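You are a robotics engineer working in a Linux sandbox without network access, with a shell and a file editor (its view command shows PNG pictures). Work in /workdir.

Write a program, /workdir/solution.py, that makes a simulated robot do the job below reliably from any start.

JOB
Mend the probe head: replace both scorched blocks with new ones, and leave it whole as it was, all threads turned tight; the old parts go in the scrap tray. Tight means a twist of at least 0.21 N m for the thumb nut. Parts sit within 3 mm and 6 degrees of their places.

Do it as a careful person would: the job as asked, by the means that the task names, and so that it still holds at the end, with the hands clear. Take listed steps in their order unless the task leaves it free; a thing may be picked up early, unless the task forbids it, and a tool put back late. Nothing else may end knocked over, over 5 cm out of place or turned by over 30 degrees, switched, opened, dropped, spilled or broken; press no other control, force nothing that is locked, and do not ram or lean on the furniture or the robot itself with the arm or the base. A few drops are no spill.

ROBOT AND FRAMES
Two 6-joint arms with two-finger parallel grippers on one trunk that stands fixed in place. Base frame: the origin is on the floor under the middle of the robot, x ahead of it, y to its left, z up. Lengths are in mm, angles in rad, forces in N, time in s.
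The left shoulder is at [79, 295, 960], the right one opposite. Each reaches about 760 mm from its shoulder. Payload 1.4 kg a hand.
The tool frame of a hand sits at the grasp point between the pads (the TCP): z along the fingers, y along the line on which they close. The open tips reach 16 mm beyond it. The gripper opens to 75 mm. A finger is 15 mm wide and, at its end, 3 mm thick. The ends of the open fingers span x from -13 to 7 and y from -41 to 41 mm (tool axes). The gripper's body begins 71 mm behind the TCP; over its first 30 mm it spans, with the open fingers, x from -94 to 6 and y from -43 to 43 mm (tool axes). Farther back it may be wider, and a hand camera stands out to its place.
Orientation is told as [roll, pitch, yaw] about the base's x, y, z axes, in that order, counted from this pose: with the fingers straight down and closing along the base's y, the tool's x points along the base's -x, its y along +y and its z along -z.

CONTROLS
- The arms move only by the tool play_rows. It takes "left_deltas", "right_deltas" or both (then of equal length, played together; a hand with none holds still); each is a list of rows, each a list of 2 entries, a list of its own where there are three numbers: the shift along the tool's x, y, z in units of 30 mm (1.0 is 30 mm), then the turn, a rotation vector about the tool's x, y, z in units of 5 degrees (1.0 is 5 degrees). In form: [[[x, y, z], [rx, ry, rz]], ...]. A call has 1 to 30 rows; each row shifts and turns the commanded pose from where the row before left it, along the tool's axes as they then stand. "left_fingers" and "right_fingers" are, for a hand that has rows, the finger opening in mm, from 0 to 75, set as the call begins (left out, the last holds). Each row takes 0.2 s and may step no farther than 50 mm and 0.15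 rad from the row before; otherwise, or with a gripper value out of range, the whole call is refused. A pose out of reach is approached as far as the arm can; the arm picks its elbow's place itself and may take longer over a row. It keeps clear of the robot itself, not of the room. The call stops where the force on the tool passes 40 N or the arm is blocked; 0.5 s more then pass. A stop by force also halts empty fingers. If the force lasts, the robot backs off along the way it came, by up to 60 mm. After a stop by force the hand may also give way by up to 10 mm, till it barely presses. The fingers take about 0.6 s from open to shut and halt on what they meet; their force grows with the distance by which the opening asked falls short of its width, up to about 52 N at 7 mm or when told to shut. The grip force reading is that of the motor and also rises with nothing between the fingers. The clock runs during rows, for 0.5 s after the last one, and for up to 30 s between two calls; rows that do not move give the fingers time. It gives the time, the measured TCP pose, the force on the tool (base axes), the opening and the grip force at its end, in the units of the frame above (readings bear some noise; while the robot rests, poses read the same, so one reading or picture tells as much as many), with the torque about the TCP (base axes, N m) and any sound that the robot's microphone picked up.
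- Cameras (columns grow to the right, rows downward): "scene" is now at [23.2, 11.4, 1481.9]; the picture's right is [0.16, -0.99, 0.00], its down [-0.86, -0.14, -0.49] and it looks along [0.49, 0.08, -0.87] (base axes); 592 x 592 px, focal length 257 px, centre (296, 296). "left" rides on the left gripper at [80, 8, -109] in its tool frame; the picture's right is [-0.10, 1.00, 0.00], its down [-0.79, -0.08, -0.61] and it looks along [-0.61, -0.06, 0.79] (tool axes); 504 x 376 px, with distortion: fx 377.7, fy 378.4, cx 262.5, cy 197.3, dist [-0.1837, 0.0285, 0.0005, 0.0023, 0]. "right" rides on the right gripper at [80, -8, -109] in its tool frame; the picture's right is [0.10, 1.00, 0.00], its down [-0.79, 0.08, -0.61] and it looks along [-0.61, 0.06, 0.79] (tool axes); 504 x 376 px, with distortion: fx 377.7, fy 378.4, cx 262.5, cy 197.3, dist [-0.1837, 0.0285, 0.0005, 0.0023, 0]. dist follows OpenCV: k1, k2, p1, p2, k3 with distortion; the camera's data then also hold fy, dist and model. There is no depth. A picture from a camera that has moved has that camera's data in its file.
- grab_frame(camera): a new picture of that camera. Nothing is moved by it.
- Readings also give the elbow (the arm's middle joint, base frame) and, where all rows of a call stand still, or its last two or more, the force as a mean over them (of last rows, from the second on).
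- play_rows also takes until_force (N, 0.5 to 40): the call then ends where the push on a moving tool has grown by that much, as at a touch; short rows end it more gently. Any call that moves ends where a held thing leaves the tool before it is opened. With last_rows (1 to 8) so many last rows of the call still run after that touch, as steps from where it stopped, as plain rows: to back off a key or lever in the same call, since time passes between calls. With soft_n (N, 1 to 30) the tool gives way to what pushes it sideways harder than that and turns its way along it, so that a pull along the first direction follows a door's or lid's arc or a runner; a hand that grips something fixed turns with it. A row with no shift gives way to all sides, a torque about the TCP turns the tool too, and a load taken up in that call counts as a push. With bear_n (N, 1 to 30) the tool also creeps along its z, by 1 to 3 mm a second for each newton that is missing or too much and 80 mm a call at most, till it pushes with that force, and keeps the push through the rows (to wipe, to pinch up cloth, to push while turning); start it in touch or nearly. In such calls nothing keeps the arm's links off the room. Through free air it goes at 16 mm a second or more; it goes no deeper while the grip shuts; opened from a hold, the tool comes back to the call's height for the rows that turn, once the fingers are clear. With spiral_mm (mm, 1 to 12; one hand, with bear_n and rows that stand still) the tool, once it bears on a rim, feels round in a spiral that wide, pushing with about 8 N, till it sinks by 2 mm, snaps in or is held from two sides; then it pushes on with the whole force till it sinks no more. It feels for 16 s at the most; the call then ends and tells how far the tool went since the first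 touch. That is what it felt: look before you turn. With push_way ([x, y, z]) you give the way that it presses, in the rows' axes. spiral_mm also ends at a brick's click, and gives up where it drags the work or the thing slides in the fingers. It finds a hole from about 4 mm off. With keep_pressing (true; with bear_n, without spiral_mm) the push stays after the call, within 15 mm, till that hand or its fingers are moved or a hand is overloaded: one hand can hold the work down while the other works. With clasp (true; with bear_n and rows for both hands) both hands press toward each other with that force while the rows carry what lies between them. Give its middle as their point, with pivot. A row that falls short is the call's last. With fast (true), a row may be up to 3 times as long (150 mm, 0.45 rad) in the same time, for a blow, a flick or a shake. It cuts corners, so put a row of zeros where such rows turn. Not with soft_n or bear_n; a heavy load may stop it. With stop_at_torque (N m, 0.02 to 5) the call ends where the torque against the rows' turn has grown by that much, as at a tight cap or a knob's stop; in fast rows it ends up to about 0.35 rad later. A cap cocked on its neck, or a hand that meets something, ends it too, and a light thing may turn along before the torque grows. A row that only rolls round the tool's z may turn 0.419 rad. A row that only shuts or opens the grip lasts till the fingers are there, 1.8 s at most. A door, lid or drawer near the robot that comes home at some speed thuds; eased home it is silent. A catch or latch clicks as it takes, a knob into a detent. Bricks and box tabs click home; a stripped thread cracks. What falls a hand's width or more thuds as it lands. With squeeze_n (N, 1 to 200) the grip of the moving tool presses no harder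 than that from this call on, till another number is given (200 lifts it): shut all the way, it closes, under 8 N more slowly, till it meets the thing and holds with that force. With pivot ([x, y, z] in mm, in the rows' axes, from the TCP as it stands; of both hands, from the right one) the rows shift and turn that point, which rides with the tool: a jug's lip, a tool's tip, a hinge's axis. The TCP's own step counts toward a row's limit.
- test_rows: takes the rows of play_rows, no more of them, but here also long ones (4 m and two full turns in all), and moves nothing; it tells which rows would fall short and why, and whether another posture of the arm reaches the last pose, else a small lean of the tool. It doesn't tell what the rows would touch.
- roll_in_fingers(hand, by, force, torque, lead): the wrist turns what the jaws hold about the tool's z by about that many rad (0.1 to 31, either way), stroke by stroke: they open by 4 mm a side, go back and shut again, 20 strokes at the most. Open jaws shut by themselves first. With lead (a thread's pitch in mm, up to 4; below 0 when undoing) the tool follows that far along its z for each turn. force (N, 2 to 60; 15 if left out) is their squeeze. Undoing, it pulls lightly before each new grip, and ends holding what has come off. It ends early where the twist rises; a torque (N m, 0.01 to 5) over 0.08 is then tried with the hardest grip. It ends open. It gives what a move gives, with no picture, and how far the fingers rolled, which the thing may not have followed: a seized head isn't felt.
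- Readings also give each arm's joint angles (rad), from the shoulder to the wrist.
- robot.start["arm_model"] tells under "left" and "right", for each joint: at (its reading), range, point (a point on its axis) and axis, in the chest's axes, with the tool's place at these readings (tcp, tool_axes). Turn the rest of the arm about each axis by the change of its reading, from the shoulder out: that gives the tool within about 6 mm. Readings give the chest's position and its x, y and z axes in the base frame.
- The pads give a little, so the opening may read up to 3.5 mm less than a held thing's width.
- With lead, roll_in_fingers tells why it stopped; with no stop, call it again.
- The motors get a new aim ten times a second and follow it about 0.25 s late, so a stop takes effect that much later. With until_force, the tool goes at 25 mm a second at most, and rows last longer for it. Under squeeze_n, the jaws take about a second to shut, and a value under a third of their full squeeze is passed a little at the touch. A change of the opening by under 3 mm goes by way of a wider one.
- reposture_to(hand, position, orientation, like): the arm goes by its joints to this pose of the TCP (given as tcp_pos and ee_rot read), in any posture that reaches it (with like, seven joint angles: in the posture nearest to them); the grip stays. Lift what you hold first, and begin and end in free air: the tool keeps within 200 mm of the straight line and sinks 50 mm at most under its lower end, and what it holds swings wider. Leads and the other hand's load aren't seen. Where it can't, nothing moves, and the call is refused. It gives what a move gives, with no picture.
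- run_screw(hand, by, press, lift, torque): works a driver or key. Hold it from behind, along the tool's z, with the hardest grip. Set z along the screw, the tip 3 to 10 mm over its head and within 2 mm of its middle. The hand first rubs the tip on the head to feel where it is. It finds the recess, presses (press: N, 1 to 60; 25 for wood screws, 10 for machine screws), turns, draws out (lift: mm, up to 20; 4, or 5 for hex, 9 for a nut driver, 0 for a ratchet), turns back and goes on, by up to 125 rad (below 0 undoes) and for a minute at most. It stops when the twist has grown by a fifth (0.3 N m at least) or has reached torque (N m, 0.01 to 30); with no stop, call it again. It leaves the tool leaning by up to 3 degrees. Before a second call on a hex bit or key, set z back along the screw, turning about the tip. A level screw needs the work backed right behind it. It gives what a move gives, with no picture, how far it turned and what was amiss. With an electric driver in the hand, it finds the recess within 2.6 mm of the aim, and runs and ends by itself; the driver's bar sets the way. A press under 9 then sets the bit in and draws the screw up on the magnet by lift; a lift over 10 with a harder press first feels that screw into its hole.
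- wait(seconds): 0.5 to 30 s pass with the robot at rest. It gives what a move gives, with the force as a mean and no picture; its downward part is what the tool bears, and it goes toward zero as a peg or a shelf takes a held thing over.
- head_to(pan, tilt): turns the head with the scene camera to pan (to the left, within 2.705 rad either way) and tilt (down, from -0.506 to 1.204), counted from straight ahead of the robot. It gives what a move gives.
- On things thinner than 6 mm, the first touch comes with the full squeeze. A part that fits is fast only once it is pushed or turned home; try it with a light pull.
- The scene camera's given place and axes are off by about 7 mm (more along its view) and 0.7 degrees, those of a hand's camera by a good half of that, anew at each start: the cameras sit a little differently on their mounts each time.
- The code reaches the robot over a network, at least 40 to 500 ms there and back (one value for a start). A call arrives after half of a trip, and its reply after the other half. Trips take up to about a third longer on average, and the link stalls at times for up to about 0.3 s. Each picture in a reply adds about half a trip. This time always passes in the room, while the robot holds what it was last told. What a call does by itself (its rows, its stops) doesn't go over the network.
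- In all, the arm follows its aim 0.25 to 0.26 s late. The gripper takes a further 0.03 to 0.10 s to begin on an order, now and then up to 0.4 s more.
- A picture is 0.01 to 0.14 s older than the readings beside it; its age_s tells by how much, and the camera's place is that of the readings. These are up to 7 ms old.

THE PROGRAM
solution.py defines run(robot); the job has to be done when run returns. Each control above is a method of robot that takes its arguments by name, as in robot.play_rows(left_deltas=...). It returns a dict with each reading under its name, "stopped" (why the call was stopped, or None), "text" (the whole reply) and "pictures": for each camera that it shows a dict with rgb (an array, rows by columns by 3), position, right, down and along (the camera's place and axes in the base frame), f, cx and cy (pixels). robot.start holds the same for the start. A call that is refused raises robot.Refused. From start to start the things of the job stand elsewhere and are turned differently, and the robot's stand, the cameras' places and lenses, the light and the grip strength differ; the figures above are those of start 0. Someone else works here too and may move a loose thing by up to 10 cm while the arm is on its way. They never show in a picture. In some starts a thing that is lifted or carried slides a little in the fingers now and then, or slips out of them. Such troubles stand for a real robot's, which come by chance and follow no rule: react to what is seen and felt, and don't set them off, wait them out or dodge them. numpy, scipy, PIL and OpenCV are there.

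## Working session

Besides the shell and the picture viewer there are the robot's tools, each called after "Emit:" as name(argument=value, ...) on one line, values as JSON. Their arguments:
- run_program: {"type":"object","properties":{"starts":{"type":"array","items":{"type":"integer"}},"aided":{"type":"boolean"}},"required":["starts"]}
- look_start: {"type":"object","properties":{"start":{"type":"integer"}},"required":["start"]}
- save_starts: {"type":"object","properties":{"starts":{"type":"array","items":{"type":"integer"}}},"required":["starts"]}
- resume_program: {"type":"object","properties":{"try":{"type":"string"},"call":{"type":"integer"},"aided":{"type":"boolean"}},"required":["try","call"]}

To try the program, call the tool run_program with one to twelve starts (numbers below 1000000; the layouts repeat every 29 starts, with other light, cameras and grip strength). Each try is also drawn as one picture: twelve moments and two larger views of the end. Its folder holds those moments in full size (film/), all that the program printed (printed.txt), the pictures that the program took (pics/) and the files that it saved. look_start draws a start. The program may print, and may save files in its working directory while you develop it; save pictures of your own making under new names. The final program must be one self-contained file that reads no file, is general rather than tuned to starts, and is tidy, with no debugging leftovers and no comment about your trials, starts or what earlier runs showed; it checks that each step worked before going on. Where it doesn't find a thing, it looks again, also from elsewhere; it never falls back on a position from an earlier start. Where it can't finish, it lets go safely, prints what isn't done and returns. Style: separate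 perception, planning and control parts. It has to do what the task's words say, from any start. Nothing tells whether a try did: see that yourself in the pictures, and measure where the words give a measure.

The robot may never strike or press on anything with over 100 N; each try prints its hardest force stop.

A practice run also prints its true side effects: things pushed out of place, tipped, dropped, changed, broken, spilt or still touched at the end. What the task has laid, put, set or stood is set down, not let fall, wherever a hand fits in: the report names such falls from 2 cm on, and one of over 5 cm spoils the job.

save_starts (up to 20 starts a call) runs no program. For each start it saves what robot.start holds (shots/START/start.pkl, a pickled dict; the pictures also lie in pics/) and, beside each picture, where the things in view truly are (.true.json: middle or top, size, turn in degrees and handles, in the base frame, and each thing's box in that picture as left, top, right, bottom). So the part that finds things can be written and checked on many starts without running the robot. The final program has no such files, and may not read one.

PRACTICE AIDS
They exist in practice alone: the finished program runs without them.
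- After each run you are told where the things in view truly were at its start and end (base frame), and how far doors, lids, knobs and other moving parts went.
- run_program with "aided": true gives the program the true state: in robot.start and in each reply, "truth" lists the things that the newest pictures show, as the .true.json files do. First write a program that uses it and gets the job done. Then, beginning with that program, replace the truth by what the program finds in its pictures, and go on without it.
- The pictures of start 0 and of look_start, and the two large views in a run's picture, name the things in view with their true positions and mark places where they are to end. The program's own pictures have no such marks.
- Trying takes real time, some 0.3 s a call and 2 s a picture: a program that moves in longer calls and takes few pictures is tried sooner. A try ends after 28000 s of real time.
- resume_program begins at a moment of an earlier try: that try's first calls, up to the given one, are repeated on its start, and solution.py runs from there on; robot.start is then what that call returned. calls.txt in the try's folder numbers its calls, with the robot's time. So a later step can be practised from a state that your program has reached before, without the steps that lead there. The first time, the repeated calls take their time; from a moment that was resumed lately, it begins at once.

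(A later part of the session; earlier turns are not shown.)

```bash
cd /workdir; cat src/b_vision.py
```

```text
# =============================================================================
# Perception, part 1: pictures, and fitting the edges of a known shape to them
# =============================================================================

# Colours as (log red/green, log blue/green): the middle and the spread.
COLOURS = {
    "orange": ((0.52, -1.05), (0.22, 0.50)),
    "brass": ((0.28, -1.20), (0.22, 0.55)),
    "beige": ((0.04, -0.27), (0.11, 0.15)),
    "grey": ((0.00, 0.00), (0.13, 0.14)),
    "blue": ((-0.85, 0.58), (0.55, 0.20)),
    "bench": ((-0.42, 0.22), (0.22, 0.13)),
    "green": ((-0.95, -0.60), (0.45, 0.27)),
    "red": ((1.30, -0.08), (0.50, 0.35)),
    "dark": ((0.02, -0.03), (0.22, 0.20)),
}


class Picture:
    """One camera picture with its lens and its colour maps."""

    def __init__(self, data):
        self.rgb = np.asarray(data["rgb"], np.float32)
        self.height, self.width = self.rgb.shape[:2]
        self.focal = np.array([data["f"], data.get("fy", data["f"])], float)
        self.centre = np.array([data["cx"], data["cy"]], float)
        self.dist = np.array(data.get("dist", np.zeros(5)), float)
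        axes = np.column_stack([data["right"], data["down"], data["along"]])
        self.given_pose = pose(data["position"], Rotation.from_matrix(axes).as_matrix())
        self.smooth = cv2.GaussianBlur(self.rgb, (0, 0), 0.7)
        logs = np.log(self.smooth + 4.0)
        self.chroma = np.dstack([logs[..., 0] - logs[..., 1], logs[..., 2] - logs[..., 1]])
        self.hidden = np.zeros((self.height, self.width), bool)
        self.maps = {}

    def colour(self, name):
        """How well each pixel matches a colour, from 0 to 1."""
        if name not in self.maps:
            if name is None:
                self.maps[name] = np.ones((self.height, self.width), np.float32)
            else:
                middle, spread = COLOURS[name]
                far = (((self.chroma - np.float32(middle)) / np.float32(spread)) ** 2).sum(axis=2)
                if name == "dark":
                    far = far + (self.smooth.mean(axis=2) / 65) ** 4
                self.maps[name] = 1 / (1 + (far / 2) ** 2)
        return self.maps[name]

    def project(self, points):
        """Pixels of points given in the camera's frame."""
        flat = points[..., :2] / np.maximum(points[..., 2:], 1.0)
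        flat = flat * np.minimum(1, 1.3 / np.maximum(np.linalg.norm(flat, axis=-1, keepdims=True), 1e-9)) \
            if self.dist.any() else flat
        x, y = flat[..., 0], flat[..., 1]
        k1, k2, p1, p2, k3 = self.dist
        r2 = x * x + y * y
        radial = 1 + r2 * (k1 + r2 * (k2 + r2 * k3))
        bent = np.stack([x * radial + 2 * p1 * x * y + p2 * (r2 + 2 * x * x),
                         y * radial + 2 * p2 * x * y + p1 * (r2 + 2 * y * y)], axis=-1)
        return bent * self.focal + self.centre

    def rays(self, pixels):
        """Directions in the camera's frame that the pixels look along."""
        matrix = np.array([[self.focal[0], 0, self.centre[0]], [0, self.focal[1], self.centre[1]], [0, 0, 1]])
        flat = cv2.undistortPointsIter(np.asarray(pixels, float).reshape(-1, 1, 2), matrix, self.dist, None, None,
                                       (cv2.TERM_CRITERIA_COUNT, 15, 0)).reshape(-1, 2)
        return np.column_stack([flat, np.ones(len(flat))])

    def shows(self, pixels, border=3):
        """Which pixels lie in the picture and clear of the fingers."""
        x, y = np.rint(pixels[..., 0]).astype(int), np.rint(pixels[..., 1]).astype(int)
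        inside = (x >= border) & (y >= border) & (x < self.width - border) & (y < self.height - border)
        return inside & ~self.hidden[np.clip(y, 0, self.height - 1), np.clip(x, 0, self.width - 1)]

    def motion(self, points, twists):
        """Pixel shifts (n x 2 x k) of the points under each of the twists."""
        moves = twists[:3].T[None] + np.cross(twists[3:].T[None], points[:, None])
        return (self.project(points[:, None] + 0.01 * moves) - self.project(points)[:, None]).transpose(0, 2, 1) * 100


def sample(image, pixels):
    pixels = np.asarray(pixels, np.float32)
    grid = pixels.reshape(len(pixels), -1, 2)
    values = cv2.remap(image, grid[..., 0], grid[..., 1], cv2.INTER_LINEAR, borderMode=cv2.BORDER_REPLICATE)
    return values.reshape(pixels.shape[:-1] + image.shape[2:])


class Shape:
    """Points on the edges of a rigid thing, and the convex solids that it is made of.

    Each point has the edge's direction, the normals of the two faces that meet there, the ways into
    those faces, and the thing's colour.
    """

    FIELDS = ("points", "along", "normals", "inward", "colours", "alone")

    def __init__(self):
        self.points, self.along = np.zeros((0, 3)), np.zeros((0, 3))
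        self.normals, self.inward = np.zeros((0, 2, 3)), np.zeros((0, 2, 3))
        self.colours, self.alone = np.zeros(0, object), np.zeros(0, bool)
        self.solids = []

    def edge(self, start, end, normals, inward, colour, alone, step):
        start, end = np.array(start, float), np.array(end, float)
        count = max(1, round(np.linalg.norm(end - start) / step))
        part = Shape()
        part.points = start + np.outer((np.arange(count) + 0.5) / count, end - start)
        part.along = np.tile(unit(end - start), (count, 1))
        part.normals, part.inward = np.tile(normals, (count, 1, 1)), np.tile(inward, (count, 1, 1))
        part.colours, part.alone = np.full(count, colour, object), np.full(count, alone)
        return self.add(part)

    def prism(self, outline, low, high, colour, edges="top bottom sides", hole=False, alone=True, step=3.0,
              corner=0.0):
        """An upright prism over a counter-clockwise outline. Alone: its surroundings have another colour."""
        outline = np.column_stack([outline, np.zeros(len(outline))])
        ways = unit(np.roll(outline, -1, axis=0) - outline)
        outward = np.cross(ways, UP) * (-1 if hole else 1)
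        for i, (a, b) in enumerate(zip(outline, np.roll(outline, -1, axis=0))):
            a_in, b_in, out = a + ways[i] * corner, b - ways[i] * corner, outward[i]
            if "top" in edges:
                second = np.zeros(3) if hole else out
                self.edge(a_in + UP * high, b_in + UP * high, [UP, second], [-out, -UP], colour, alone, step)
            if "bottom" in edges:
                self.edge(a_in + UP * low, b_in + UP * low, [-UP, out], [-out, UP], colour, alone, step)
            if "sides" in edges:
                self.edge(a + UP * (low + 1), a + UP * (high - 1), [outward[i - 1], out], [-ways[i - 1], ways[i]],
                          colour, alone, step)
        if not hole:
            normals = np.vstack([outward, UP, -UP])
            self.solids.append((normals, np.r_[(outward * outline).sum(axis=1), high, -low]))
        return self

    def box(self, length, width, low, high, x=0.0, y=0.0):
        """A solid with no edges to look for."""
        return self.prism(rectangle(length, width, x, y), low, high, None, "")

    def add(self, other, place=None, only_hiding=False):
        place = np.eye(4) if place is None else place
        axes = place[:3, :3].T
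        if not only_hiding:
            moved = (apply(place, other.points), other.along @ axes, other.normals @ axes, other.inward @ axes,
                     other.colours, other.alone)
            for field, values in zip(self.FIELDS, moved):
                setattr(self, field, np.concatenate([getattr(self, field), values]))
        self.solids += [(n @ axes, d + n @ axes @ place[:3, 3]) for n, d in other.solids]
        return self

    def hides(self, eye, points, skin=0.4):
        """Which points a solid hides from the eye."""
        hidden = np.zeros(len(points), bool)
        for normals, offsets in self.solids:
            room = offsets - skin - normals @ eye
            rate = (points - eye) @ normals.T
            with np.errstate(divide="ignore", invalid="ignore"):
                cross = room / rate
            enter = np.where(rate < 0, cross, 0).max(axis=1)
            leave = np.where(rate >= 0, cross, 1).min(axis=1)
            hidden |= np.maximum(enter, 0) < np.minimum(leave, 1)
        return hidden


def rectangle(length, width, x=0.0, y=0.0):
    return np.array([[-1, -1], [1, -1], [1, 1], [-1, 1]]) * [length / 2, width / 2] + [x, y]


def circle(radius, x=0.0, y=0.0, sides=20):
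    angles = np.arange(sides) * 2 * math.pi / sides
    return np.column_stack([np.cos(angles), np.sin(angles)]) * radius + [x, y]


class Outline:
    """The edge points of a shape that a picture should show, for one pose in the camera's frame."""

    def __init__(self, picture, shape, place, border=3):
        eye = inverse(place)[:3, 3]
        facing = np.einsum("nfk,nk->nf", shape.normals, unit(eye - shape.points))
        front = facing > 0.12
        points = apply(place, shape.points)
        pixels = picture.project(points)
        keep = front.any(axis=1) & (points[:, 2] > 25) & (picture.shows(pixels, border) if border else True)
        index = np.flatnonzero(keep)
        index = index[~shape.hides(eye, shape.points[index])]
        self.index, self.points, self.pixels = index, points[index], pixels[index]
        self.crease = front[index].all(axis=1)
        self.colours, self.alone = shape.colours[index], shape.alone[index] & ~self.crease
        self.along = unit(picture.project(apply(place, shape.points[index] + shape.along[index])) - self.pixels)
        across = self.along[:, ::-1] * [1, -1]
        inward = shape.inward[index, facing[index].argmax(axis=1)]
        inner = picture.project(apply(place, shape.points[index] + inward)) - self.pixels
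        self.across = across * np.where((across * inner).sum(axis=1) > 0, -1, 1)[:, None]

    def __len__(self):
        return len(self.index)

    def edges_near(self, picture, reach, count=3):
        """Offsets along each outward normal of the likeliest picture edges, and their strengths."""
        steps = np.arange(-reach - 3, reach + 4, dtype=np.float32)
        lines = self.pixels[:, None] + steps[None, :, None] * self.across[:, None]
        profile = sum(sample(picture.smooth, lines + side * self.along[:, None]) for side in (-1.2, 0, 1.2)) / 3
        match = np.zeros(lines.shape[:2], np.float32)
        for name in set(self.colours):
            chosen = self.colours == name
            match[chosen] = sample(picture.colour(name), lines[chosen])
        slope = np.linalg.norm(profile[:, 2:] - profile[:, :-2], axis=2)
        contrast = slope[:, 2:-2] / (profile[:, 3:-3].mean(axis=2) + 25)
        inner, outer = np.maximum(match[:, :-6], match[:, 1:-5]), match[:, 6:]
        fits = inner * np.where(self.crease[:, None], outer, np.where(self.alone[:, None], 1 - 0.8 * outer, 1))
        before, here, after = slope[:, 1:-3], slope[:, 2:-2], slope[:, 3:-1]
        peak = (here >= before) & (here > after) & picture.shows(lines[:, 3:-3], 2)
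        strength = peak * fits * contrast ** 2 / (contrast ** 2 + 0.12 ** 2)
        offsets = steps[3:-3] + 0.5 * (before - after) / np.minimum(before - 2 * here + after, -1e-6)
        best = np.argsort(-strength, axis=1)[:, :count]
        strength = np.take_along_axis(strength, best, 1)
        return np.where(strength > 0, np.take_along_axis(offsets, best, 1), 0), strength


class Fit:
    """A shape's pose in the camera's frame, with the measures of how far it can be trusted."""

    def __init__(self, place, support, count, information, outline=None, offsets=None, weights=None):
        self.place, self.support, self.count, self.information = place, support, count, information
        self.outline, self.offsets, self.weights = outline, offsets, weights


def search_shape(picture, shape, place, twists, rounds=4, tries=1200):
    """Finds a shape roughly, by drawing poses and keeping those whose outline sits on its colours."""
    random = np.random.default_rng(0)
    spread = np.eye(twists.shape[1])
    total = np.zeros(twists.shape[1])
    start = place
    for _ in range(rounds):
        outline = Outline(picture, shape, place, border=0)
        chosen = np.flatnonzero(outline.alone & (np.abs(outline.pixels - picture.centre) < picture.width * 0.6).all(1))
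        if len(chosen) < 8:
            break
        chosen = random.permutation(chosen)[:220]
        motion = picture.motion(outline.points[chosen], twists)
        draws = random.normal(size=(tries, len(total))) @ spread.T
        draws[0] = 0
        moves = np.einsum("nak,tk->nta", motion, draws)
        gap = float(np.clip(0.22 * np.sqrt((moves ** 2).mean()), 1.5, 6))
        pixels = outline.pixels[chosen, None] + moves
        step = gap * outline.across[chosen, None]
        score = np.zeros(pixels.shape[:2])
        for name in set(outline.colours[chosen]):
            rows = outline.colours[chosen] == name
            blurred = cv2.GaussianBlur(picture.colour(name), (0, 0), gap * 0.6)
            score[rows] = sample(blurred, pixels[rows] - step[rows]) - sample(blurred, pixels[rows] + step[rows])
        score = np.where(picture.shows(pixels), score, 0.1).mean(axis=0) - 0.003 * ((draws + total) ** 2).sum(axis=1)
        elite = draws[np.argsort(-score)[:tries // 40]]
        middle = elite[:tries // 150].mean(axis=0)
        total = total + middle
        spread = np.linalg.cholesky(1.3 * np.cov(elite.T).reshape(len(total), -1) + 0.03 * spread @ spread.T)
        place = twist_pose(twists @ total) @ start
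    return place


def fit_shape(picture, shape, guess, twists, start=None, reaches=(12, 6, 4)):
    """Draws a shape's edges onto those of the picture. The twists tell how far the guess may be off."""
    size = twists.shape[1]
    values = np.zeros(size)
    if start is not None:
        change = start @ inverse(guess)
        spin = turn_vector(change)
        values = np.linalg.lstsq(twists, np.r_[turn(-spin / 2) @ change[:3, 3], spin], rcond=None)[0]
    result = Fit(guess, 0.0, 0, np.eye(size))
    for reach in reaches:
        outline = Outline(picture, shape, twist_pose(twists @ values) @ guess)
        if len(outline) < 6:
            return Fit(guess, 0.0, 0, np.eye(size))
        offsets, strength = outline.edges_near(picture, reach)
        slopes = np.einsum("na,nak->nk", outline.across, picture.motion(outline.points, twists))
        change = np.zeros(size)
        for window in np.geomspace(reach / 2, max(0.8, reach / 6), 6):
            misses = offsets - (slopes @ change)[:, None]
            weights = strength * np.exp(-0.5 * (misses / window) ** 2)
            weights /= weights.sum(axis=1, keepdims=True) + 0.12
            trust = 1 / (1.5 + 0.5 * window ** 2)
            information = trust * (slopes.T * weights.sum(axis=1)) @ slopes + np.eye(size)
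            change = np.linalg.solve(information, trust * slopes.T @ (weights * offsets).sum(axis=1) - values)
        values = values + change
        found = weights.sum(axis=1)
        result = Fit(twist_pose(twists @ values) @ guess, float(found.mean()), float(found.sum()), information,
                     outline, (weights * offsets).sum(axis=1) / np.maximum(found, 1e-6), found)
    return result
```

```bash
cd /workdir; cat src/c_models.py src/d_finding.py
```

```text
# =============================================================================
# Perception, part 2: the shapes of the parts and of the fingers
# The head's frame: x along the row of sockets, y away from its label, z up from the bench.
# Each loose part has its origin in the middle of its underside.
# =============================================================================

BENCH_Z = 720.0
BASE_TOP = 15.0
PLATE_SIZE, PLATE_SEAT = (224.0, 52.0, 8.0), 33.0
NUT_RADIUS, NUT_HEIGHT, NUT_SEAT = 14.66, 17.0, 41.0
STUD_X, STUD_TOP = (-94.0, 94.0), 51.0
PITCH, THREAD_TOP = 1.25, 49.3
SOCKET_X = (-57.0, -19.0, 19.0, 57.0)
BLOCK_BODY, BLOCK_FOOT, BLOCK_HEIGHT, BLOCK_SEAT = (30.0, 24.0, 16.0), (22.0, 14.0, 7.5), 38.0, 8.0
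TRAY_SIZES, TRAY_FLOOR, TRAY_WALL = {"red": (110.0, 150.0, 30.0), "green": (100.0, 150.0, 16.0)}, 4.0, 5.0
LEAFLET_WIDTH, LEAFLET_FRONT, LEAFLET_TOP, LEAFLET_BACK = 420.0, (-96.0, 0.0), (38.0, 265.0), (96.0, 0.0)
FULL_OPENING = 75.0

# The outlines of the right hand's fingers as its camera sees them, when shut; the left hand is their mirror image.
FINGER_OUTLINES = (
    (-1, [[-43.6, -1.4, -26.0], [-8.8, 0.3, 14.2], [3.9, -0.1, 18.4], [5.6, -2.5, 17.7], [5.5, -7.6, -10.3],
          [5.5, -22.3, -45.8], [4.1, -24.4, -49.6], [3.5, -24.8, -63.8]],
     [[5.0, -26.0, -100.0], [5.0, 38.0, -100.0], [5.0, 38.0, -59.0], [5.0, -1.0, -59.0]]),
    (1, [[-49.5, 2.2, -32.4], [-7.1, -0.1, 15.2], [5.5, 0.3, 17.5], [4.9, 3.6, 17.8], [6.0, 7.4, -10.2],
         [6.2, 24.9, -52.5], [4.8, 26.3, -57.4]],
     [[-60.0, 27.0, -70.0], [-70.0, 1.0, -60.0]]),
)


def base_shape():
    shape = Shape().prism(rectangle(236, 100), 6, BASE_TOP, "beige", "top", corner=4)
    shape.prism(rectangle(236, 115, 0, -7.5), 0, 5.7, "grey", "top", corner=2, step=4)
    return shape.prism(rectangle(280, 24), 0, 3, "grey", "top", corner=1)


def plate_shape():
    shape = Shape().prism(rectangle(*PLATE_SIZE[:2]), 0, PLATE_SIZE[2], "orange", "top bottom", corner=4)
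    for x in SOCKET_X:
        shape.prism(rectangle(25.6, 13.6, x), 0, PLATE_SIZE[2], "orange", "top", hole=True, corner=2)
    return shape


def stud_shape():
    shape = Shape().prism(circle(4.0, sides=8), PLATE_SEAT, STUD_TOP, None, "")
    return shape.prism(circle(8.0, sides=8), BASE_TOP, PLATE_SEAT, None, "")


def socket_shape():
    return Shape().prism(rectangle(22.8, 14.8), BLOCK_SEAT, BASE_TOP, "beige", "top", hole=True, alone=False, corner=1)


def nut_shape():
    shape = Shape().prism(circle(NUT_RADIUS, sides=24), 0, NUT_HEIGHT, "brass", "top bottom", alone=False)
    return shape.prism(circle(4.3, sides=12), 0, NUT_HEIGHT, "brass", "top", hole=True, alone=False)


def block_shape(colour):
    low, high = BLOCK_FOOT[2], BLOCK_FOOT[2] + BLOCK_BODY[2]
    shape = Shape().prism(rectangle(*BLOCK_BODY[:2]), low, high, colour, corner=1.5, step=2)
    return shape.box(*BLOCK_FOOT[:2], 0, low).box(21, 9, high, BLOCK_HEIGHT)


def tray_shape(colour):
    length, width, height = TRAY_SIZES[colour]
    shape = Shape().prism(rectangle(length, width), 0, height, colour, "top bottom", corner=8, step=5)
    shape.solids = []
    for way in (-1, 1):
        shape.box(length, TRAY_WALL, 0, height, y=way * (width - TRAY_WALL) / 2)
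        shape.box(TRAY_WALL, width, 0, height, x=way * (length - TRAY_WALL) / 2)
    return shape.box(length, width, 0, TRAY_FLOOR)


def leaflet_shape():
    """The standing leaflet: the edges of its face, and a solid round the face and its prop."""
    low, high, back = (np.r_[0, corner] for corner in (LEAFLET_FRONT, LEAFLET_TOP, LEAFLET_BACK))
    half, rise = np.array([LEAFLET_WIDTH / 2, 0, 0]), unit(high - low)
    face, rear = np.cross([1, 0, 0], rise), np.cross([1, 0, 0], unit(back - high))
    shape = Shape()
    corners = [low - half, low + half, high + half, high - half]
    for start, end in zip(corners, corners[1:] + corners[:1]):
        shape.edge(start, end, [face, np.zeros(3)], [np.cross(face, unit(end - start)), UP], "grey", False, 12)
    normals = np.array([face, rear, UP, [1, 0, 0], [-1, 0, 0], [0, -1, 0]])
    shape.solids = [(normals, np.array([face @ low + 0.2, rear @ back, high[2], half[0], half[0], -low[1]]))]
    return shape


def finger_polygons(side, opening):
    """For each finger, in the tool's frame: the corners of its clear outline and those of its root."""
    mirror = [1, 1 if side == "right" else -1, 1]
    return [[(np.array(corners) + [0, way * opening / 2, 0]) * mirror for corners in parts]
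            for way, *parts in FINGER_OUTLINES]


def finger_shape(side, opening):
    shape = Shape()
    for corners, _ in finger_polygons(side, opening):
        middle = corners.mean(axis=0)
        for start, end in zip(corners, corners[1:]):
            shape.edge(start, end, [[0.6, 0, -0.8], [0, 0, 0]], [unit(middle - (start + end) / 2), UP], "dark", True,
                       2.5)
    return shape


def hide_fingers(picture, side, opening, tool_in_camera):
    mask = np.zeros((picture.height, picture.width), np.uint8)
    for corners, root in finger_polygons(side, opening):
        ring = np.vstack([corners, root, corners[:1]])
        dense = np.concatenate([np.linspace(a, b, 6) for a, b in zip(ring, ring[1:])])
        cv2.fillPoly(mask, [np.rint(picture.project(apply(tool_in_camera, dense))).astype(np.int32)], 1)
    rail = picture.project(apply(tool_in_camera, [[0, 0, -70]]))[0, 1]
    mask[int(rail):] = 1
    picture.hidden = cv2.dilate(mask, np.ones((5, 5), np.uint8)) > 0


def find_tool(picture, side, opening, guess):
    """The tool's pose in the frame of its own camera, from the fingers' outlines."""
    shape = finger_shape(side, opening)
    twists = freedom(np.eye(4), (2.5, 2.5, 5), 0.3 * DEG)
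    best = None
    for depth in (0, -8, 8, -15, 15):
        rough = search_shape(picture, shape, shifted(guess, UP * depth), twists)
        fit = fit_shape(picture, shape, guess, twists, rough)
        best = fit if best is None or fit.support > best.support else best
        if best.support > 0.72:
            break
    return best
# =============================================================================
# Perception, part 3: finding things in a picture whose camera pose is known
# =============================================================================


class View:
    """A picture and the pose of its camera in the base frame."""

    def __init__(self, picture, camera):
        self.picture, self.camera = picture, camera

    def pixels(self, points):
        """Where points appear, and whether the picture shows them."""
        local = apply(inverse(self.camera), points)
        pixels = self.picture.project(local)
        return pixels, self.picture.shows(pixels) & (local[..., 2] > 25)

    def on_level(self, pixels, height):
        """The points at this height above the bench that the pixels show."""
        rays = self.picture.rays(pixels) @ self.camera[:3, :3].T
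        return self.camera[:3, 3] + rays * ((BENCH_Z + height - self.camera[2, 3]) / np.minimum(rays[:, 2:], -0.05))

    def match(self, colour, points):
        """How well the picture matches a colour at the points; not a number where it doesn't show them."""
        pixels, shown = self.pixels(np.reshape(points, (-1, 3)))
        values = np.concatenate([sample(self.picture.colour(colour), pixels[first:first + 30000])
                                 for first in range(0, len(pixels), 30000)])
        return np.where(shown, values, np.nan).reshape(np.shape(points)[:-1])

    def share(self, colour, points):
        """The share of the shown points that have the colour, and the share of the points that are shown."""
        values = self.match(colour, points)
        shown = np.isfinite(values)
        return (values[shown] > 0.4).sum() / max(1, shown.sum()), shown.mean()

    def patches(self, colour, height):
        """The patches of a colour, each with its smallest rectangle at that height: pose, length and width."""
        mask = ((self.picture.colour(colour) > 0.5) & ~self.picture.hidden).astype(np.uint8)
        contours = cv2.findContours(mask, cv2.RETR_EXTERNAL, cv2.CHAIN_APPROX_NONE)[0]
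        found = []
        for contour in sorted(contours, key=cv2.contourArea, reverse=True)[:25]:
            if len(contour) < 8:
                continue
            points = self.on_level(contour[:, 0], height)
            middle, sides, angle = cv2.minAreaRect(points[:, :2].astype(np.float32))
            yaw = angle * DEG + (0 if sides[0] > sides[1] else math.pi / 2)
            found.append(Patch(upright([*middle, BENCH_Z], yaw), max(sides), min(sides), contour))
        return found

    def fit(self, shape, guess, shifts, turns, search=True):
        """Fits a shape near a guess; shifts and turns tell how far off that may be, in the base's axes."""
        to_camera = inverse(self.camera)
        twists = freedom(to_camera @ pose(guess[:3, 3]), shifts, turns)
        return self.fit_within(shape, guess, twists, search)

    def fit_within(self, shape, guess, twists, search=True):
        local = inverse(self.camera) @ guess
        best = fit_shape(self.picture, shape, local, twists)
        if search:
            rough = search_shape(self.picture, shape, local, twists)
            best = max(best, fit_shape(self.picture, shape, local, twists, rough), key=lambda fit: fit.support)
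        best.place = self.camera @ best.place
        return best


class Patch:
    def __init__(self, place, length, width, contour):
        self.place, self.length, self.width, self.contour = place, length, width, contour


def ring(length, width, height=0.0, step=10.0):
    """Points round a rectangle."""
    corners = rectangle(length, width)
    sides = [np.linspace(a, b, max(2, round(np.linalg.norm(b - a) / step)), endpoint=False)
             for a, b in zip(corners, np.roll(corners, -1, axis=0))]
    return np.column_stack([np.vstack(sides), np.full(sum(map(len, sides)), height)])


def find_head(view):
    """The head's pose from its guard plate, or None. Its label faces the robot."""
    shape = base_shape().add(plate_shape(), pose(UP * PLATE_SEAT))
    best, best_score = None, 0.3
    for patch in view.patches("orange", PLATE_SEAT + 6):
        if not (170 < patch.length < 270 and 35 < patch.width < 85):
            continue
        guess = patch.place
        if guess[:3, 1] @ guess[:3, 3] < 0:
            guess = guess @ upright([0, 0, 0], math.pi)
        fit = view.fit(shape, guess, (5, 5, 0), (0, 0, 1.5 * DEG))
        score = min(fit.support + 0.2, view.share("bench", apply(fit.place, ring(300, 170)))[0])
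        if score > best_score:
            best, best_score = fit.place, score
    return best


def find_tray(view, colour, near):
    """The best fit of a tray within reach of a point, or None. Part of the tray may be hidden."""
    shape, (length, width, height) = tray_shape(colour), TRAY_SIZES[colour]
    inside = np.vstack([ring(length - 16, width - 16, height / 2), ring(length - 50, width - 50, height / 2)])
    best, best_score = None, 0.55
    for patch in view.patches(colour, height * 0.8):
        if not (70 < patch.length < 200 and 45 < patch.width < 140):
            continue
        if np.linalg.norm(patch.place[:2, 3] - near[:2]) > 450:
            continue
        for yaw, (long, wide) in ((math.pi / 2, (width, length)), (0.0, (length, width))):
            slack = np.maximum([long - patch.length, wide - patch.width], 0) / 2
            for ways in {(a * (slack[0] > 5), b * (slack[1] > 5)) for a in (-1, 1) for b in (-1, 1)}:
                guess = patch.place @ upright([*(slack * ways), 0], yaw)
                fit = view.fit(shape, guess, (5, 5, 1), (0, 0, 4 * DEG))
                fit.support = 0.7 * fit.support + 0.3 * view.share(colour, apply(fit.place, inside))[0]
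                if fit.support > best_score and fit.count > 25:
                    best, best_score = fit, fit.support
    return best


def find_leaflet(view, head):
    """The pose of the leaflet behind the head, or None: pale inside, with the bench along its lower edges."""
    shape = leaflet_shape()
    low = shape.points[:, 2] < 130
    points, inward = shape.points[low][::2], shape.inward[low, 0][::2]
    x, y, yaw = (grid.ravel() for grid in np.meshgrid(np.arange(-360, 361, 12), np.arange(130, 420, 9),
                                                      np.arange(-40, 41, 3) * DEG))
    places = head @ planar(np.column_stack([x, y, 0 * x]), yaw)
    scores = np.zeros(len(places))
    for way in (1, -1):
        probes = rotate(places[:, None, :3, :3], points + way * 9 * inward) + places[:, None, :3, 3]
        scores -= way * np.nan_to_num(view.match("bench", probes), nan=0.5).mean(axis=1)
    fits = [view.fit(shape, places[index], (8, 8, 4), (0.7 * DEG, 0.7 * DEG, 2 * DEG), search=False)
            for index in np.argsort(-scores)[:12]]
    best = max(fits, key=lambda fit: fit.support)
    return upright([*best.place[:2, 3], BENCH_Z], yaw_of(best.place)) if best.support > 0.45 else None


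class BenchMap:
    """Where the bench was seen to be bare."""

    CELL = 4.0

    def __init__(self):
        self.corner = np.array([100.0, -800.0])
        x, y = np.meshgrid(np.arange(200), np.arange(400), indexing="ij")
        self.cells = np.dstack([x * self.CELL + self.corner[0], y * self.CELL + self.corner[1], 0 * x + BENCH_Z])
        self.bare = np.zeros(x.shape, bool)
        self.distance = np.zeros(x.shape, np.float32)

    def add(self, view):
        self.set(self.bare | (np.nan_to_num(view.match("bench", self.cells)) > 0.3))

    def block(self, point, radius):
        self.set(self.bare & (np.linalg.norm(self.cells[..., :2] - point[:2], axis=-1) > radius))

    def set(self, bare):
        self.bare = bare
        smooth = cv2.medianBlur(np.pad(bare, 1).astype(np.uint8), 3)
        self.distance = cv2.distanceTransform(smooth, cv2.DIST_L2, 5)[1:-1, 1:-1] * self.CELL

    def room(self, points):
        """How far each point is from anything that isn't bare bench."""
        index = np.rint((np.asarray(points)[..., :2] - self.corner) / self.CELL).astype(int)
        index = np.clip(index, 0, np.array(self.bare.shape) - 1)
        return self.distance[index[..., 0], index[..., 1]]
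```

```bash
cd /workdir; cat src/e_kinematics.py src/g_arm.py
```

```text
# =============================================================================
# Planning, part 1: the arms' kinematics, and how their readings differ from the truth
# =============================================================================


def angle_about(axis, start, end):
    flat = (start * end).sum(-1) - (start * axis).sum(-1) * (end * axis).sum(-1)
    return np.arctan2((np.cross(start, end) * axis).sum(-1), flat)


def hand_pose(position, yaw, tilt=0.0):
    """Fingers down and pointing along the yaw by the tilt; they close level, across the yaw."""
    return poses(position, spins(UP, yaw) @ spins([0, -1, 0], tilt) @ FINGERS_DOWN)


class Linkage:
    """One arm's chain: a swivel, three parallel joints, and a wrist of two crossing ones."""

    def __init__(self, model, chest):
        self.used = [i for i, axis in enumerate(model["axis"]) if np.linalg.norm(axis) > 0.5]
        self.home = np.array(model["at"])[self.used]
        self.limits = np.array(model["range"])[self.used]
        self.points = apply(chest, np.array(model["point"])[self.used])
        self.axes = unit(np.array(model["axis"])[self.used] @ chest[:3, :3].T)
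        self.tool = chest @ pose(model["tcp"], Rotation.from_matrix(np.transpose(model["tool_axes"])).as_matrix())
        self.wrist = self.points[5] + self.axes[5] * (self.axes[5] @ (self.points[4] - self.points[5]))
        self.shoulder = self.points[0]

    def chain(self, joints):
        """The tool's pose, and a point on each joint's axis with that axis, for rows of joint angles."""
        joints = np.asarray(joints)
        axes, shift = np.eye(3), np.zeros(3)
        points, ways = [], []
        for i in range(6):
            step = spins(self.axes[i], joints[..., i] - self.home[i])
            shift = shift + rotate(axes, self.points[i] - step @ self.points[i])
            axes = axes @ step
            points.append(axes @ self.points[i] + shift)
            ways.append(axes @ self.axes[i])
        tool = np.tile(np.eye(4), joints.shape[:-1] + (1, 1))
        tool[..., :3, :3], tool[..., :3, 3] = axes @ self.tool[:3, :3], axes @ self.tool[:3, 3] + shift
        return tool, np.stack(points, -2), np.stack(ways, -2)

    def solve(self, tools):
        """Joint angles for rows of tool poses, and how far each lies inside the joints' ranges (rad)."""
        swivel, normal = self.axes[0], self.axes[1]
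        change = tools[..., :3, :3] @ self.tool[:3, :3].T
        wrist = tools[..., :3, 3] + change @ (self.wrist - self.tool[:3, 3]) - self.shoulder
        first = angle_about(swivel, self.wrist - self.shoulder, wrist)
        change, wrist = spins(swivel, -first) @ change, rotate(spins(swivel, -first), wrist) + self.shoulder
        last_axis = change @ self.axes[5]
        sense = np.sign(np.cross(normal, self.axes[5]) @ self.axes[4])
        pitch = angle_about(normal, self.axes[4], sense * np.cross(normal, last_axis))
        change = spins(normal, -pitch) @ change
        fifth = angle_about(self.axes[4], self.axes[5], change @ self.axes[5])
        sixth = angle_about(self.axes[5], self.axes[4], spins(self.axes[4], -fifth) @ change @ self.axes[4])
        span = wrist - spins(normal, pitch) @ (self.wrist - self.points[3]) - self.points[1]
        upper, fore = self.points[2] - self.points[1], self.points[3] - self.points[2]
        bend = ((span ** 2).sum(-1) - upper @ upper - fore @ fore) / (2 * np.linalg.norm(upper) * np.linalg.norm(fore))
        rest = angle_about(normal, upper, fore)
        third = np.sign(rest) * np.arccos(np.clip(bend, -1, 1)) - rest
        second = angle_about(normal, upper + spins(normal, third) @ fore, span)
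        joints = self.home + np.stack([first, second, third, pitch - second - third, fifth, sixth], -1)
        middle = self.limits.mean(axis=1)
        joints = middle + wrap(joints - middle)
        room = np.minimum(joints - self.limits[:, 0], self.limits[:, 1] - joints)
        room[..., 2] = np.minimum(room[..., 2], 0.4 * np.arccos(np.clip(bend, -1, 1)) - np.maximum(bend - 1, 0) * 5)
        return joints, room.min(axis=-1)


class Calibration:
    """Learns from pictures how the tool's true pose differs from its readings, over all postures."""

    SCATTER = np.r_[[0.9] * 3, [0.2 * DEG] * 3]

    def __init__(self, linkage):
        self.linkage = linkage
        size = self.features(linkage.home).shape[-1]
        self.information, self.evidence, self.weights = np.eye(size), np.zeros(size), np.zeros(size)

    def features(self, joints):
        """The error (shift, turn) at the tool for each cause: joint offsets, sag, the tool's and the arm's mount."""
        tool, points, ways = self.linkage.chain(joints)
        place, axes = tool[..., None, :3, 3], np.swapaxes(tool[..., :3, :3], -1, -2)
        joint = np.concatenate([np.cross(ways, place - points), ways], -1)
        world, none = np.broadcast_to(np.eye(3), axes.shape), np.zeros(axes.shape)
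        causes = [joint * np.array([1, 1, 1.5, 2.5, 2.5, 3])[:, None] * DEG, joint * joint[..., 2:3] / 400 * DEG,
                  np.concatenate([axes, none], -1), np.concatenate([none, axes], -1) * 0.3 * DEG,
                  np.concatenate([world, none], -1) * 8,
                  np.concatenate([np.cross(world, place - [400, 0, 780]), world], -1) * DEG]
        return np.swapaxes(np.concatenate(causes, -2), -1, -2)

    def error(self, joints):
        return self.features(joints) @ self.weights

    def doubt(self, joints):
        features = self.features(joints)
        return features @ np.linalg.solve(self.information, features.T) + np.diag(self.SCATTER ** 2)

    def learn(self, joints, error, information):
        features = self.features(joints)
        trust = np.linalg.solve(np.eye(6) + information @ np.diag(self.SCATTER ** 2), information)
        self.information += features.T @ trust @ features
        self.evidence += features.T @ trust @ error
        self.weights = np.linalg.solve(self.information, self.evidence)


def corrected(tools, errors):
    """Poses moved by errors (shift, turn about the pose's own origin) given in the base's axes."""
    tools = np.array(tools)
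    tools[..., :3, 3] += errors[..., :3]
    spin = Rotation.from_rotvec(errors[..., 3:].reshape(-1, 3)).as_matrix().reshape(tools[..., :3, :3].shape)
    tools[..., :3, :3] = spin @ tools[..., :3, :3]
    return tools


def difference(target, start):
    """The error (shift, turn) that takes one pose to another."""
    return np.r_[target[:3, 3] - start[:3, 3], turn_vector(target[:3, :3] @ start[:3, :3].T)]


def straight(start, end, step=20.0, angle=0.1):
    """Poses on the straight way to the end, without the start."""
    change = difference(end, start)
    count = max(1, math.ceil(max(np.linalg.norm(change[:3]) / step, np.linalg.norm(change[3:]) / angle)))
    return corrected(np.tile(start, (count, 1, 1)), np.outer(np.arange(1, count + 1) / count, change))
# =============================================================================
# Control, part 1: moving one arm and keeping track of where its hand truly is
# =============================================================================

ROW_SHIFT, ROW_TURN, ROWS_PER_CALL = 30.0, 5 * DEG, 30


class Trouble(Exception):
    """A step did not work out."""


class Link:
    """The robot, with its newest readings."""

    def __init__(self, robot):
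        self.robot, self.readings = robot, robot.start

    def call(self, name, **arguments):
        try:
            reply = getattr(self.robot, name)(**arguments)
        except self.robot.Refused as refusal:
            raise Trouble(f"{name} was refused: {refusal}") from refusal
        if "left_tcp_pos" in reply:
            self.readings = reply
        return reply

    def picture(self, camera):
        return self.call("grab_frame", camera=camera)["pictures"][camera]


class Arm:
    """One arm. Poses are true ones in the base frame, unless they are called read or commanded."""

    def __init__(self, link, side):
        self.link, self.side = link, side
        start = link.robot.start
        chest = pose(start["chest position"], Rotation.from_matrix(np.transpose(start["chest axes"])).as_matrix())
        self.linkage = Linkage(start["arm_model"][side], chest)
        self.calibration = Calibration(self.linkage)
        self.command = self.read()
        self.tool_in_camera = inverse(Picture(start["pictures"][side]).given_pose) @ self.read()
        self.cast = (0.0, 0.0)
        self.local_error, self.local_place = np.zeros(6), self.read()

    def reading(self, name):
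        return np.array(self.link.readings[f"{self.side}_{name}"], float)

    def joints(self):
        return self.reading("joint angles")[self.linkage.used]

    def opening(self):
        return float(self.reading("gripper_width"))

    def read(self):
        axes = Rotation.from_euler("xyz", self.reading("ee_rot")).as_matrix() @ FINGERS_DOWN
        return pose(self.reading("tcp_pos"), axes)

    def error(self, joints, read):
        """The calibration's error, with what the last picture showed beyond it while the hand stays near."""
        far = (np.linalg.norm(read[..., :3, 3] - self.local_place[:3, 3], axis=-1) / 120
               + np.linalg.norm(read[..., :3, :3] - self.local_place[:3, :3], axis=(-1, -2)))
        return self.calibration.error(joints) + np.exp(-far ** 2)[..., None] * self.local_error

    def where(self):
        return corrected(self.read(), self.error(self.joints(), self.read()))

    def aim(self, targets):
        """For true poses: the poses to command, their joint angles, and the room left in the joints."""
        read = np.array(targets)
        for _ in range(3):
            read = corrected(targets, -self.error(self.linkage.solve(read)[0], read))
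        return (read, *self.linkage.solve(read))

    def camera(self):
        return self.where() @ inverse(self.tool_in_camera)

    def look(self):
        picture = Picture(self.link.picture(self.side), self.cast)
        hide_fingers(picture, self.side, self.opening(), self.tool_in_camera)
        return picture

    def doubt(self, factor=1.0):
        """How far off the hand's pose may be, as twists in the camera's frame."""
        columns = np.linalg.cholesky(self.calibration.doubt(self.joints())) * factor
        axes = self.camera()[:3, :3].T
        shifts, turns = axes @ columns[:3], axes @ columns[3:]
        return np.vstack([shifts + np.cross(self.tool_in_camera[:3, 3], turns.T).T, turns])

    def fix_on(self, picture, shape, place):
        """Finds the hand's true pose from a picture of a shape whose place is known. Tells whether it could."""
        guess, twists = inverse(self.camera()) @ place, self.doubt(1.5)
        fit = fit_shape(picture, shape, guess, twists)
        if fit.support < 0.62 or np.abs(twists[3:]).max() > DEG:
            other = fit_shape(picture, shape, guess, twists, search_shape(picture, shape, guess, twists))
            fit = max(fit, other, key=lambda each: each.support)
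        if fit.support < 0.45 or fit.count < 25:
            return False
        error = difference(place @ inverse(fit.place) @ self.tool_in_camera, self.read())
        scale = np.linalg.inv(np.linalg.cholesky(self.calibration.doubt(self.joints())) * 1.5)
        self.calibration.learn(self.joints(), error, scale.T @ (fit.information - np.eye(6)) @ scale)
        self.local_error, self.local_place = error - self.calibration.error(self.joints()), self.read()
        return True

    def play(self, commands, fingers=None, rest=0, **options):
        """Runs the commanded pose through the given ones. Gives the reason if that ended early, else None."""
        commands = list(commands)
        commands += [commands[-1] if commands else self.command] * rest
        for first in range(0, len(commands), ROWS_PER_CALL):
            rows = []
            for command in commands[first:first + ROWS_PER_CALL]:
                step = inverse(self.command) @ command
                rows.append([(step[:3, 3] / ROW_SHIFT).tolist(), (turn_vector(step) / ROW_TURN).tolist()])
                self.command = command
            arguments = {f"{self.side}_deltas": rows, **options}
            if fingers is not None:
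                arguments[f"{self.side}_fingers"] = float(fingers)
            reply = self.link.call("play_rows", **arguments)
            if reply["stopped"] or "out of reach" in reply["text"]:
                self.command = self.read()
                return reply["stopped"] or "out of reach"
        return None

    def move(self, target, step=20.0, **options):
        return self.play(straight(self.command, self.aim(target)[0], step), **options)

    def nudge(self, change, step=20.0, **options):
        """Moves the commanded pose by a shift and a turn, whatever the hand is doing."""
        change = np.r_[change, 0, 0, 0][:6]
        return self.play(straight(self.command, corrected(self.command, change), step), **options)

    def settle(self, target, within=0.7, angle=0.6 * DEG, tries=6):
        """Leads the command on until the hand, which trails it, is at the target. Only for free air."""
        for _ in range(tries):
            miss = difference(target, self.where())
            if np.linalg.norm(miss[:3]) < within and np.linalg.norm(miss[3:]) < angle:
                return True
            if self.nudge(miss * 0.9):
                return False
        return False

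    def set_fingers(self, opening, **options):
        return self.play([], fingers=opening, rest=1, **options)
```

```bash
cd /workdir; cat dev/dl.py dev/x1.py dev/rec.py dev/lg.py dev/t14.py dev/layouts.py; cat solution.py; ls runs; ls shots/0 shots/0/pics; cat shots/0/pics/000_scene.true.json | head -c 5000
```

```text
"""dev loader: executes src parts in one namespace"""
import glob,pickle,sys,json,time
for _f in sorted(glob.glob('/workdir/src/[a-z]_*.py')):
    exec(compile(open(_f).read(),_f,'exec'))
sys.path.insert(0,'/workdir/dev')
from mont import mont
np.set_printoptions(suppress=True,precision=2,linewidth=170)
def readpose(o,h): return pose(o[h+'_tcp_pos'],Rotation.from_euler('xyz',o[h+'_ee_rot']).as_matrix()@FINGERS_DOWN)
def draw(pic,items,scale=2,gamma=0.7):
    im=(255*(pic.rgb[...,::-1]/255)**gamma).astype(np.uint8)
    im=cv2.resize(im,None,fx=scale,fy=scale,interpolation=cv2.INTER_CUBIC)
    for shape,place,col in items:
        o=Outline(pic,shape,place)
        for p in o.pixels:
            cv2.circle(im,(int(((p[0]+.5)*scale-.5)*16),int(((p[1]+.5)*scale-.5)*16)),12,col,-1,cv2.LINE_AA,4)
    return im
def logpics(run):
    """(hand, picture data, last readings, truth)"""
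    L=pickle.load(open(run+'/log.pkl','rb'));out=[];last=None
    for n,k,o in L:
        if 'left_tcp_pos' in o: last=o
        if n=='grab_frame': out.append((k['camera'],o['pictures'][k['camera']],last,o.get('truth')))
    return out
from dl import *
from rec import *
def head(plate=True,nuts=(0,1)):
    S=base_shape()
    if plate: S.add(plate_shape(),pose([0,0,33]))
    for i in nuts: S.add(nut_shape(),pose([STUD_X[i],0,41]))
    return S
def st(a,tag=''):
    o=a.link.readings
    print(f'[{len(a.link.robot.log)-1}] {tag} t={o["clock"]} lag',difference(a.read(),a.command)[:3],difference(a.read(),a.command)[3:]/DEG,'F',a.reading('ft_force'),'T',a.reading('torque'),'w',a.opening(),a.reading('grasp_force'),extra(o))
def tool(a):
    pic=Picture(a.link.picture(a.side));f=find_tool(pic,a.side,a.opening(),a.tool_in_camera);a.tool_in_camera=f.place;print('tool',f.support)
def truth(a,name):
    t=a.link.call('grab_frame',camera=a.side)['truth']
    return [(x['centre'],x['yaw'],x['tilt']) for x in t if x['name']==name]
def jmove(a,T):
    q0=a.joints();q1=a.aim(T)[1];n=int(np.abs(q1-q0).max()/.07)+2
    return a.play(a.linkage.chain(np.linspace(q0,q1,n+1)[1:])[0])
def keep(name,link,*arms,**more):
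    n=len(link.robot.log)-1
    pickle.dump(dict(start={k:v for k,v in link.robot.start.items()} if 'arm_model' in link.robot.start else link.first,arms=[(a.side,a.calibration.information,a.calibration.evidence,a.calibration.weights,a.command,a.tool_in_camera,a.local_error,a.local_place) for a in arms],more=more),open(f'ck_{name}.pkl','wb'))
    print('CHECKPOINT',name,'call',n)
def restore(path,robot):
    d=pickle.load(open(path,'rb'));now=robot.start;robot.start=d['start'];link=Link(robot);arms=[]
    for side,i,e,w,c,t,le,lp in d['arms']:
        a=Arm(link,side);a.calibration.information,a.calibration.evidence,a.calibration.weights,a.command,a.tool_in_camera,a.local_error,a.local_place=i,e,w,c,t,le,lp;arms.append(a)
    link.readings=now;link.first=d['start']
    return (link,*arms)
def arc(a,p,y0,y1,dz=0,tilt=0,step=.13,**k):
    n=int(abs(y1-y0)/step)+1
    T=np.array([hand_pose(np.array(p)+UP*dz*i/n,y0+(y1-y0)*i/n,tilt) for i in range(1,n+1)])
    c,q,room=a.aim(T)
    if room.min()<0: print('ROOM',room.min())
    return a.play(c,**k)
"""dev: recording wrapper"""
import pickle
class Rec:
    def __init__(s,r): s.r=r;s.start=r.start;s.Refused=r.Refused;s.log=[('start',{},r.start)]
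    def __getattr__(s,n):
        def f(**k):
            o=getattr(s.r,n)(**k);s.log.append((n,k,o));return o
        return f
    def save(s): pickle.dump(s.log,open('log.pkl','wb'))
def extra(o):
    skip=('clock','left_','right_','chest','head pan','left joints','right joints')
    return ' | '.join(l for l in o['text'].split('\n') if not l.startswith(skip))
from dl import *
from rec import extra
run=sys.argv[1];a=int(sys.argv[2]);b=int(sys.argv[3]);h=sys.argv[4] if len(sys.argv)>4 else 'left'
L=pickle.load(open(run+'/log.pkl','rb'))
for i in range(a,min(b+1,len(L))):
    n,k,o=L[i]
    kk={x:(f'{len(v)} rows' if x.endswith('deltas') else v) for x,v in k.items()}
    if h+'_tcp_pos' in o: print(i,n,kk,'t',o['clock'],o[h+'_tcp_pos'],np.array(o[h+'_ee_rot'])/DEG,'F',o[h+'_ft_force'],'T',o[h+'_torque'],o[h+'_gripper_width'],extra(o))
    else: print(i,n,kk)
from ba import *
ims=[]
for s in (0,1,2,3,4,5,6,7,8,10,16,23):
    h,d,last,tr=logpics(f'/workdir/runs/012_start{s}')[1]
    T={}
    for x in json.load(open(f'/workdir/shots/{s}/pics/000_scene.true.json'))['things']+tr:
        if 'centre' in x: T[x['name']]=x
    pic=Picture(d);V=View(pic,pic.given_pose);t0=time.time()
    F=find_head(V);t1=time.time();red=find_tray(V,'red',F[:3,3]);green=find_tray(V,'green',F[:3,3]);t2=time.time();lf=find_leaflet(V,F);t3=time.time()
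    def e(P,n,per):
        if P is None: return None
        if n not in T: return '?'
        return np.r_[P[:2,3]-T[n]['centre'][:2],wrap(yaw_of(P)-T[n]['yaw']*DEG,per)/DEG].round(1)
    print(s,e(F,'guard plate',6.283),'red',red and (round(red.support,2),e(red.place,'scrap tray',math.pi)),'green',green and (round(green.support,2),e(green.place,'green spares tray',math.pi)),'leaf',e(lf,'leaflet',6.283),np.round([t1-t0,t2-t1,t3-t2],1))
    C=inverse(V.camera)
    items=[(base_shape().add(plate_shape(),pose(UP*33)),C@F,(0,255,255))]+[(tray_shape(c),C@f.place,(255,0,255)) for c,f in(('red',red),('green',green)) if f]+([(leaflet_shape(),C@lf,(0,0,255))] if lf is not None else [])
    ims.append(draw(pic,items,2)[260:860,300:940])
mont(ims,4,'/workdir/v/a.png',.75)
import json,pickle,glob
for s in range(23,29):
    T={}
    for c in ['scene','left','right']:
        for t in json.load(open(f'shots/{s}/pics/000_{c}.true.json'))['things']:
            if 'centre' in t: T[(t['name'],tuple(t['centre']))]=t
    d=pickle.load(open(f'shots/{s}/start.pkl','rb'))
    print('---',s,d['left_tcp_pos'],d['right_tcp_pos'],d['head pan, tilt'],d['chest position'])
    for k in sorted(T):
        t=T[k]
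        if t['name']=='probe block' and t['centre'][2]>T[[q for q in T if q[0]=='guard plate'][0]]['centre'][2]-12: continue
        print('   ',t['name'],t['centre'],t.get('size'),t.get('yaw'))
import sys; sys.path.insert(0,'/workdir/dev')
from x1 import *
def run(robot):
    robot=Rec(robot)
    try: go(robot)
    finally: robot.save()
def park(a,az):
    s=a.linkage.shoulder
    return hand_pose([s[0]+150*math.cos(az),s[1]+150*math.sin(az),990],az)
def go(robot):
    link=Link(robot);L,R=Arm(link,'left'),Arm(link,'right')
    for a,sg in((L,1),(R,-1)):
        d=a.read()[:3,3]-a.linkage.shoulder
        r=jmove(a,park(a,math.atan2(d[1],d[0])));r=r or jmove(a,park(a,sg*15*DEG))
        if r: print(a.side,r)
    link.picture('scene')
    link.call('head_to',pan=0.0,tilt=1.0);link.picture('scene')
    for a,sg in((L,1),(R,-1)):
        r=jmove(a,park(a,sg*70*DEG))
        if r: print(a.side,r)
    link.picture('scene')
003_start0
004_start14
005_start23
006_start1
006_start14
006_start4
007_start14
008_start14
009_start14
010_start14
011_start14
012_start0
012_start1
012_start10
012_start16
012_start2
012_start23
012_start3
012_start4
012_start5
012_start6
012_start7
012_start8
shots/0:
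pics
start.pkl

shots/0/pics:
000_left.json
000_left.png
000_left.true.json
000_right.json
000_right.png
000_right.true.json
000_scene.json
000_scene.png
000_scene.true.json
{"time_s": 0.0, "things": [{"name": "guard plate", "centre": [460.0, 35.0, 757.0], "size": [224.0, 52.0, 8.0], "yaw": -45.0, "tilt": 0, "foot_top_z": [753.0, 761.0], "box": [281, 265, 344, 311]}, {"name": "probe block", "centre": [592.0, -173.0, 743.0], "size": [30.0, 24.0, 38.0], "yaw": 57.0, "tilt": 0, "foot_top_z": [724.0, 762.0]}, {"name": "probe block", "centre": [446.0, 49.0, 747.0], "size": [30.0, 24.0, 38.0], "yaw": -45.0, "tilt": 0, "foot_top_z": [728.0, 766.0]}, {"name": "probe block", "centre": [622.0, -98.0, 743.0], "size": [30.0, 24.0, 38.0], "yaw": 129.0, "tilt": 0, "foot_top_z": [724.0, 762.0], "box": [351, 251, 358, 262]}, {"name": "probe block", "centre": [500.0, -5.0, 747.0], "size": [30.0, 24.0, 38.0], "yaw": -45.0, "tilt": 0, "foot_top_z": [728.0, 766.0]}, {"name": "thumb nut", "centre": [393.0, 102.0, 769.0], "size": [30.0, 30.0, 17.0], "yaw": -45.0, "tilt": 0, "foot_top_z": [761.0, 778.0], "box": [285, 295, 294, 305]}, {"name": "thumb nut", "centre": [526.0, -31.0, 769.0], "size": [30.0, 30.0, 17.0], "yaw": -45.0, "tilt": 0, "foot_top_z": [761.0, 778.0], "box": [331, 266, 341, 275]}, {"name": "scorched block", "centre": [419.0, 76.0, 747.0], "size": [30.0, 24.0, 38.0], "yaw": -45.0, "tilt": 0, "foot_top_z": [728.0, 766.0]}, {"name": "scorched block", "centre": [473.0, 22.0, 747.0], "size": [30.0, 24.0, 38.0], "yaw": -45.0, "tilt": 0, "foot_top_z": [728.0, 766.0]}, {"name": "scrap tray", "top": [353.0, 265.0, 724.0], "size": [100.0, 140.0], "yaw": -43.0}, {"name": "scrap tray", "centre": [353.0, 265.0, 735.0], "size": [110.0, 150.0, 30.0], "yaw": -43.0, "tilt": 0, "foot_top_z": [720.0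, 750.0], "box": [212, 283, 265, 336]}, {"name": "green spares tray", "centre": [609.0, -146.0, 728.0], "size": [100.0, 150.0, 16.0], "yaw": -33.0, "tilt": 0, "foot_top_z": [720.0, 736.0], "box": [344, 244, 379, 283]}]}
```

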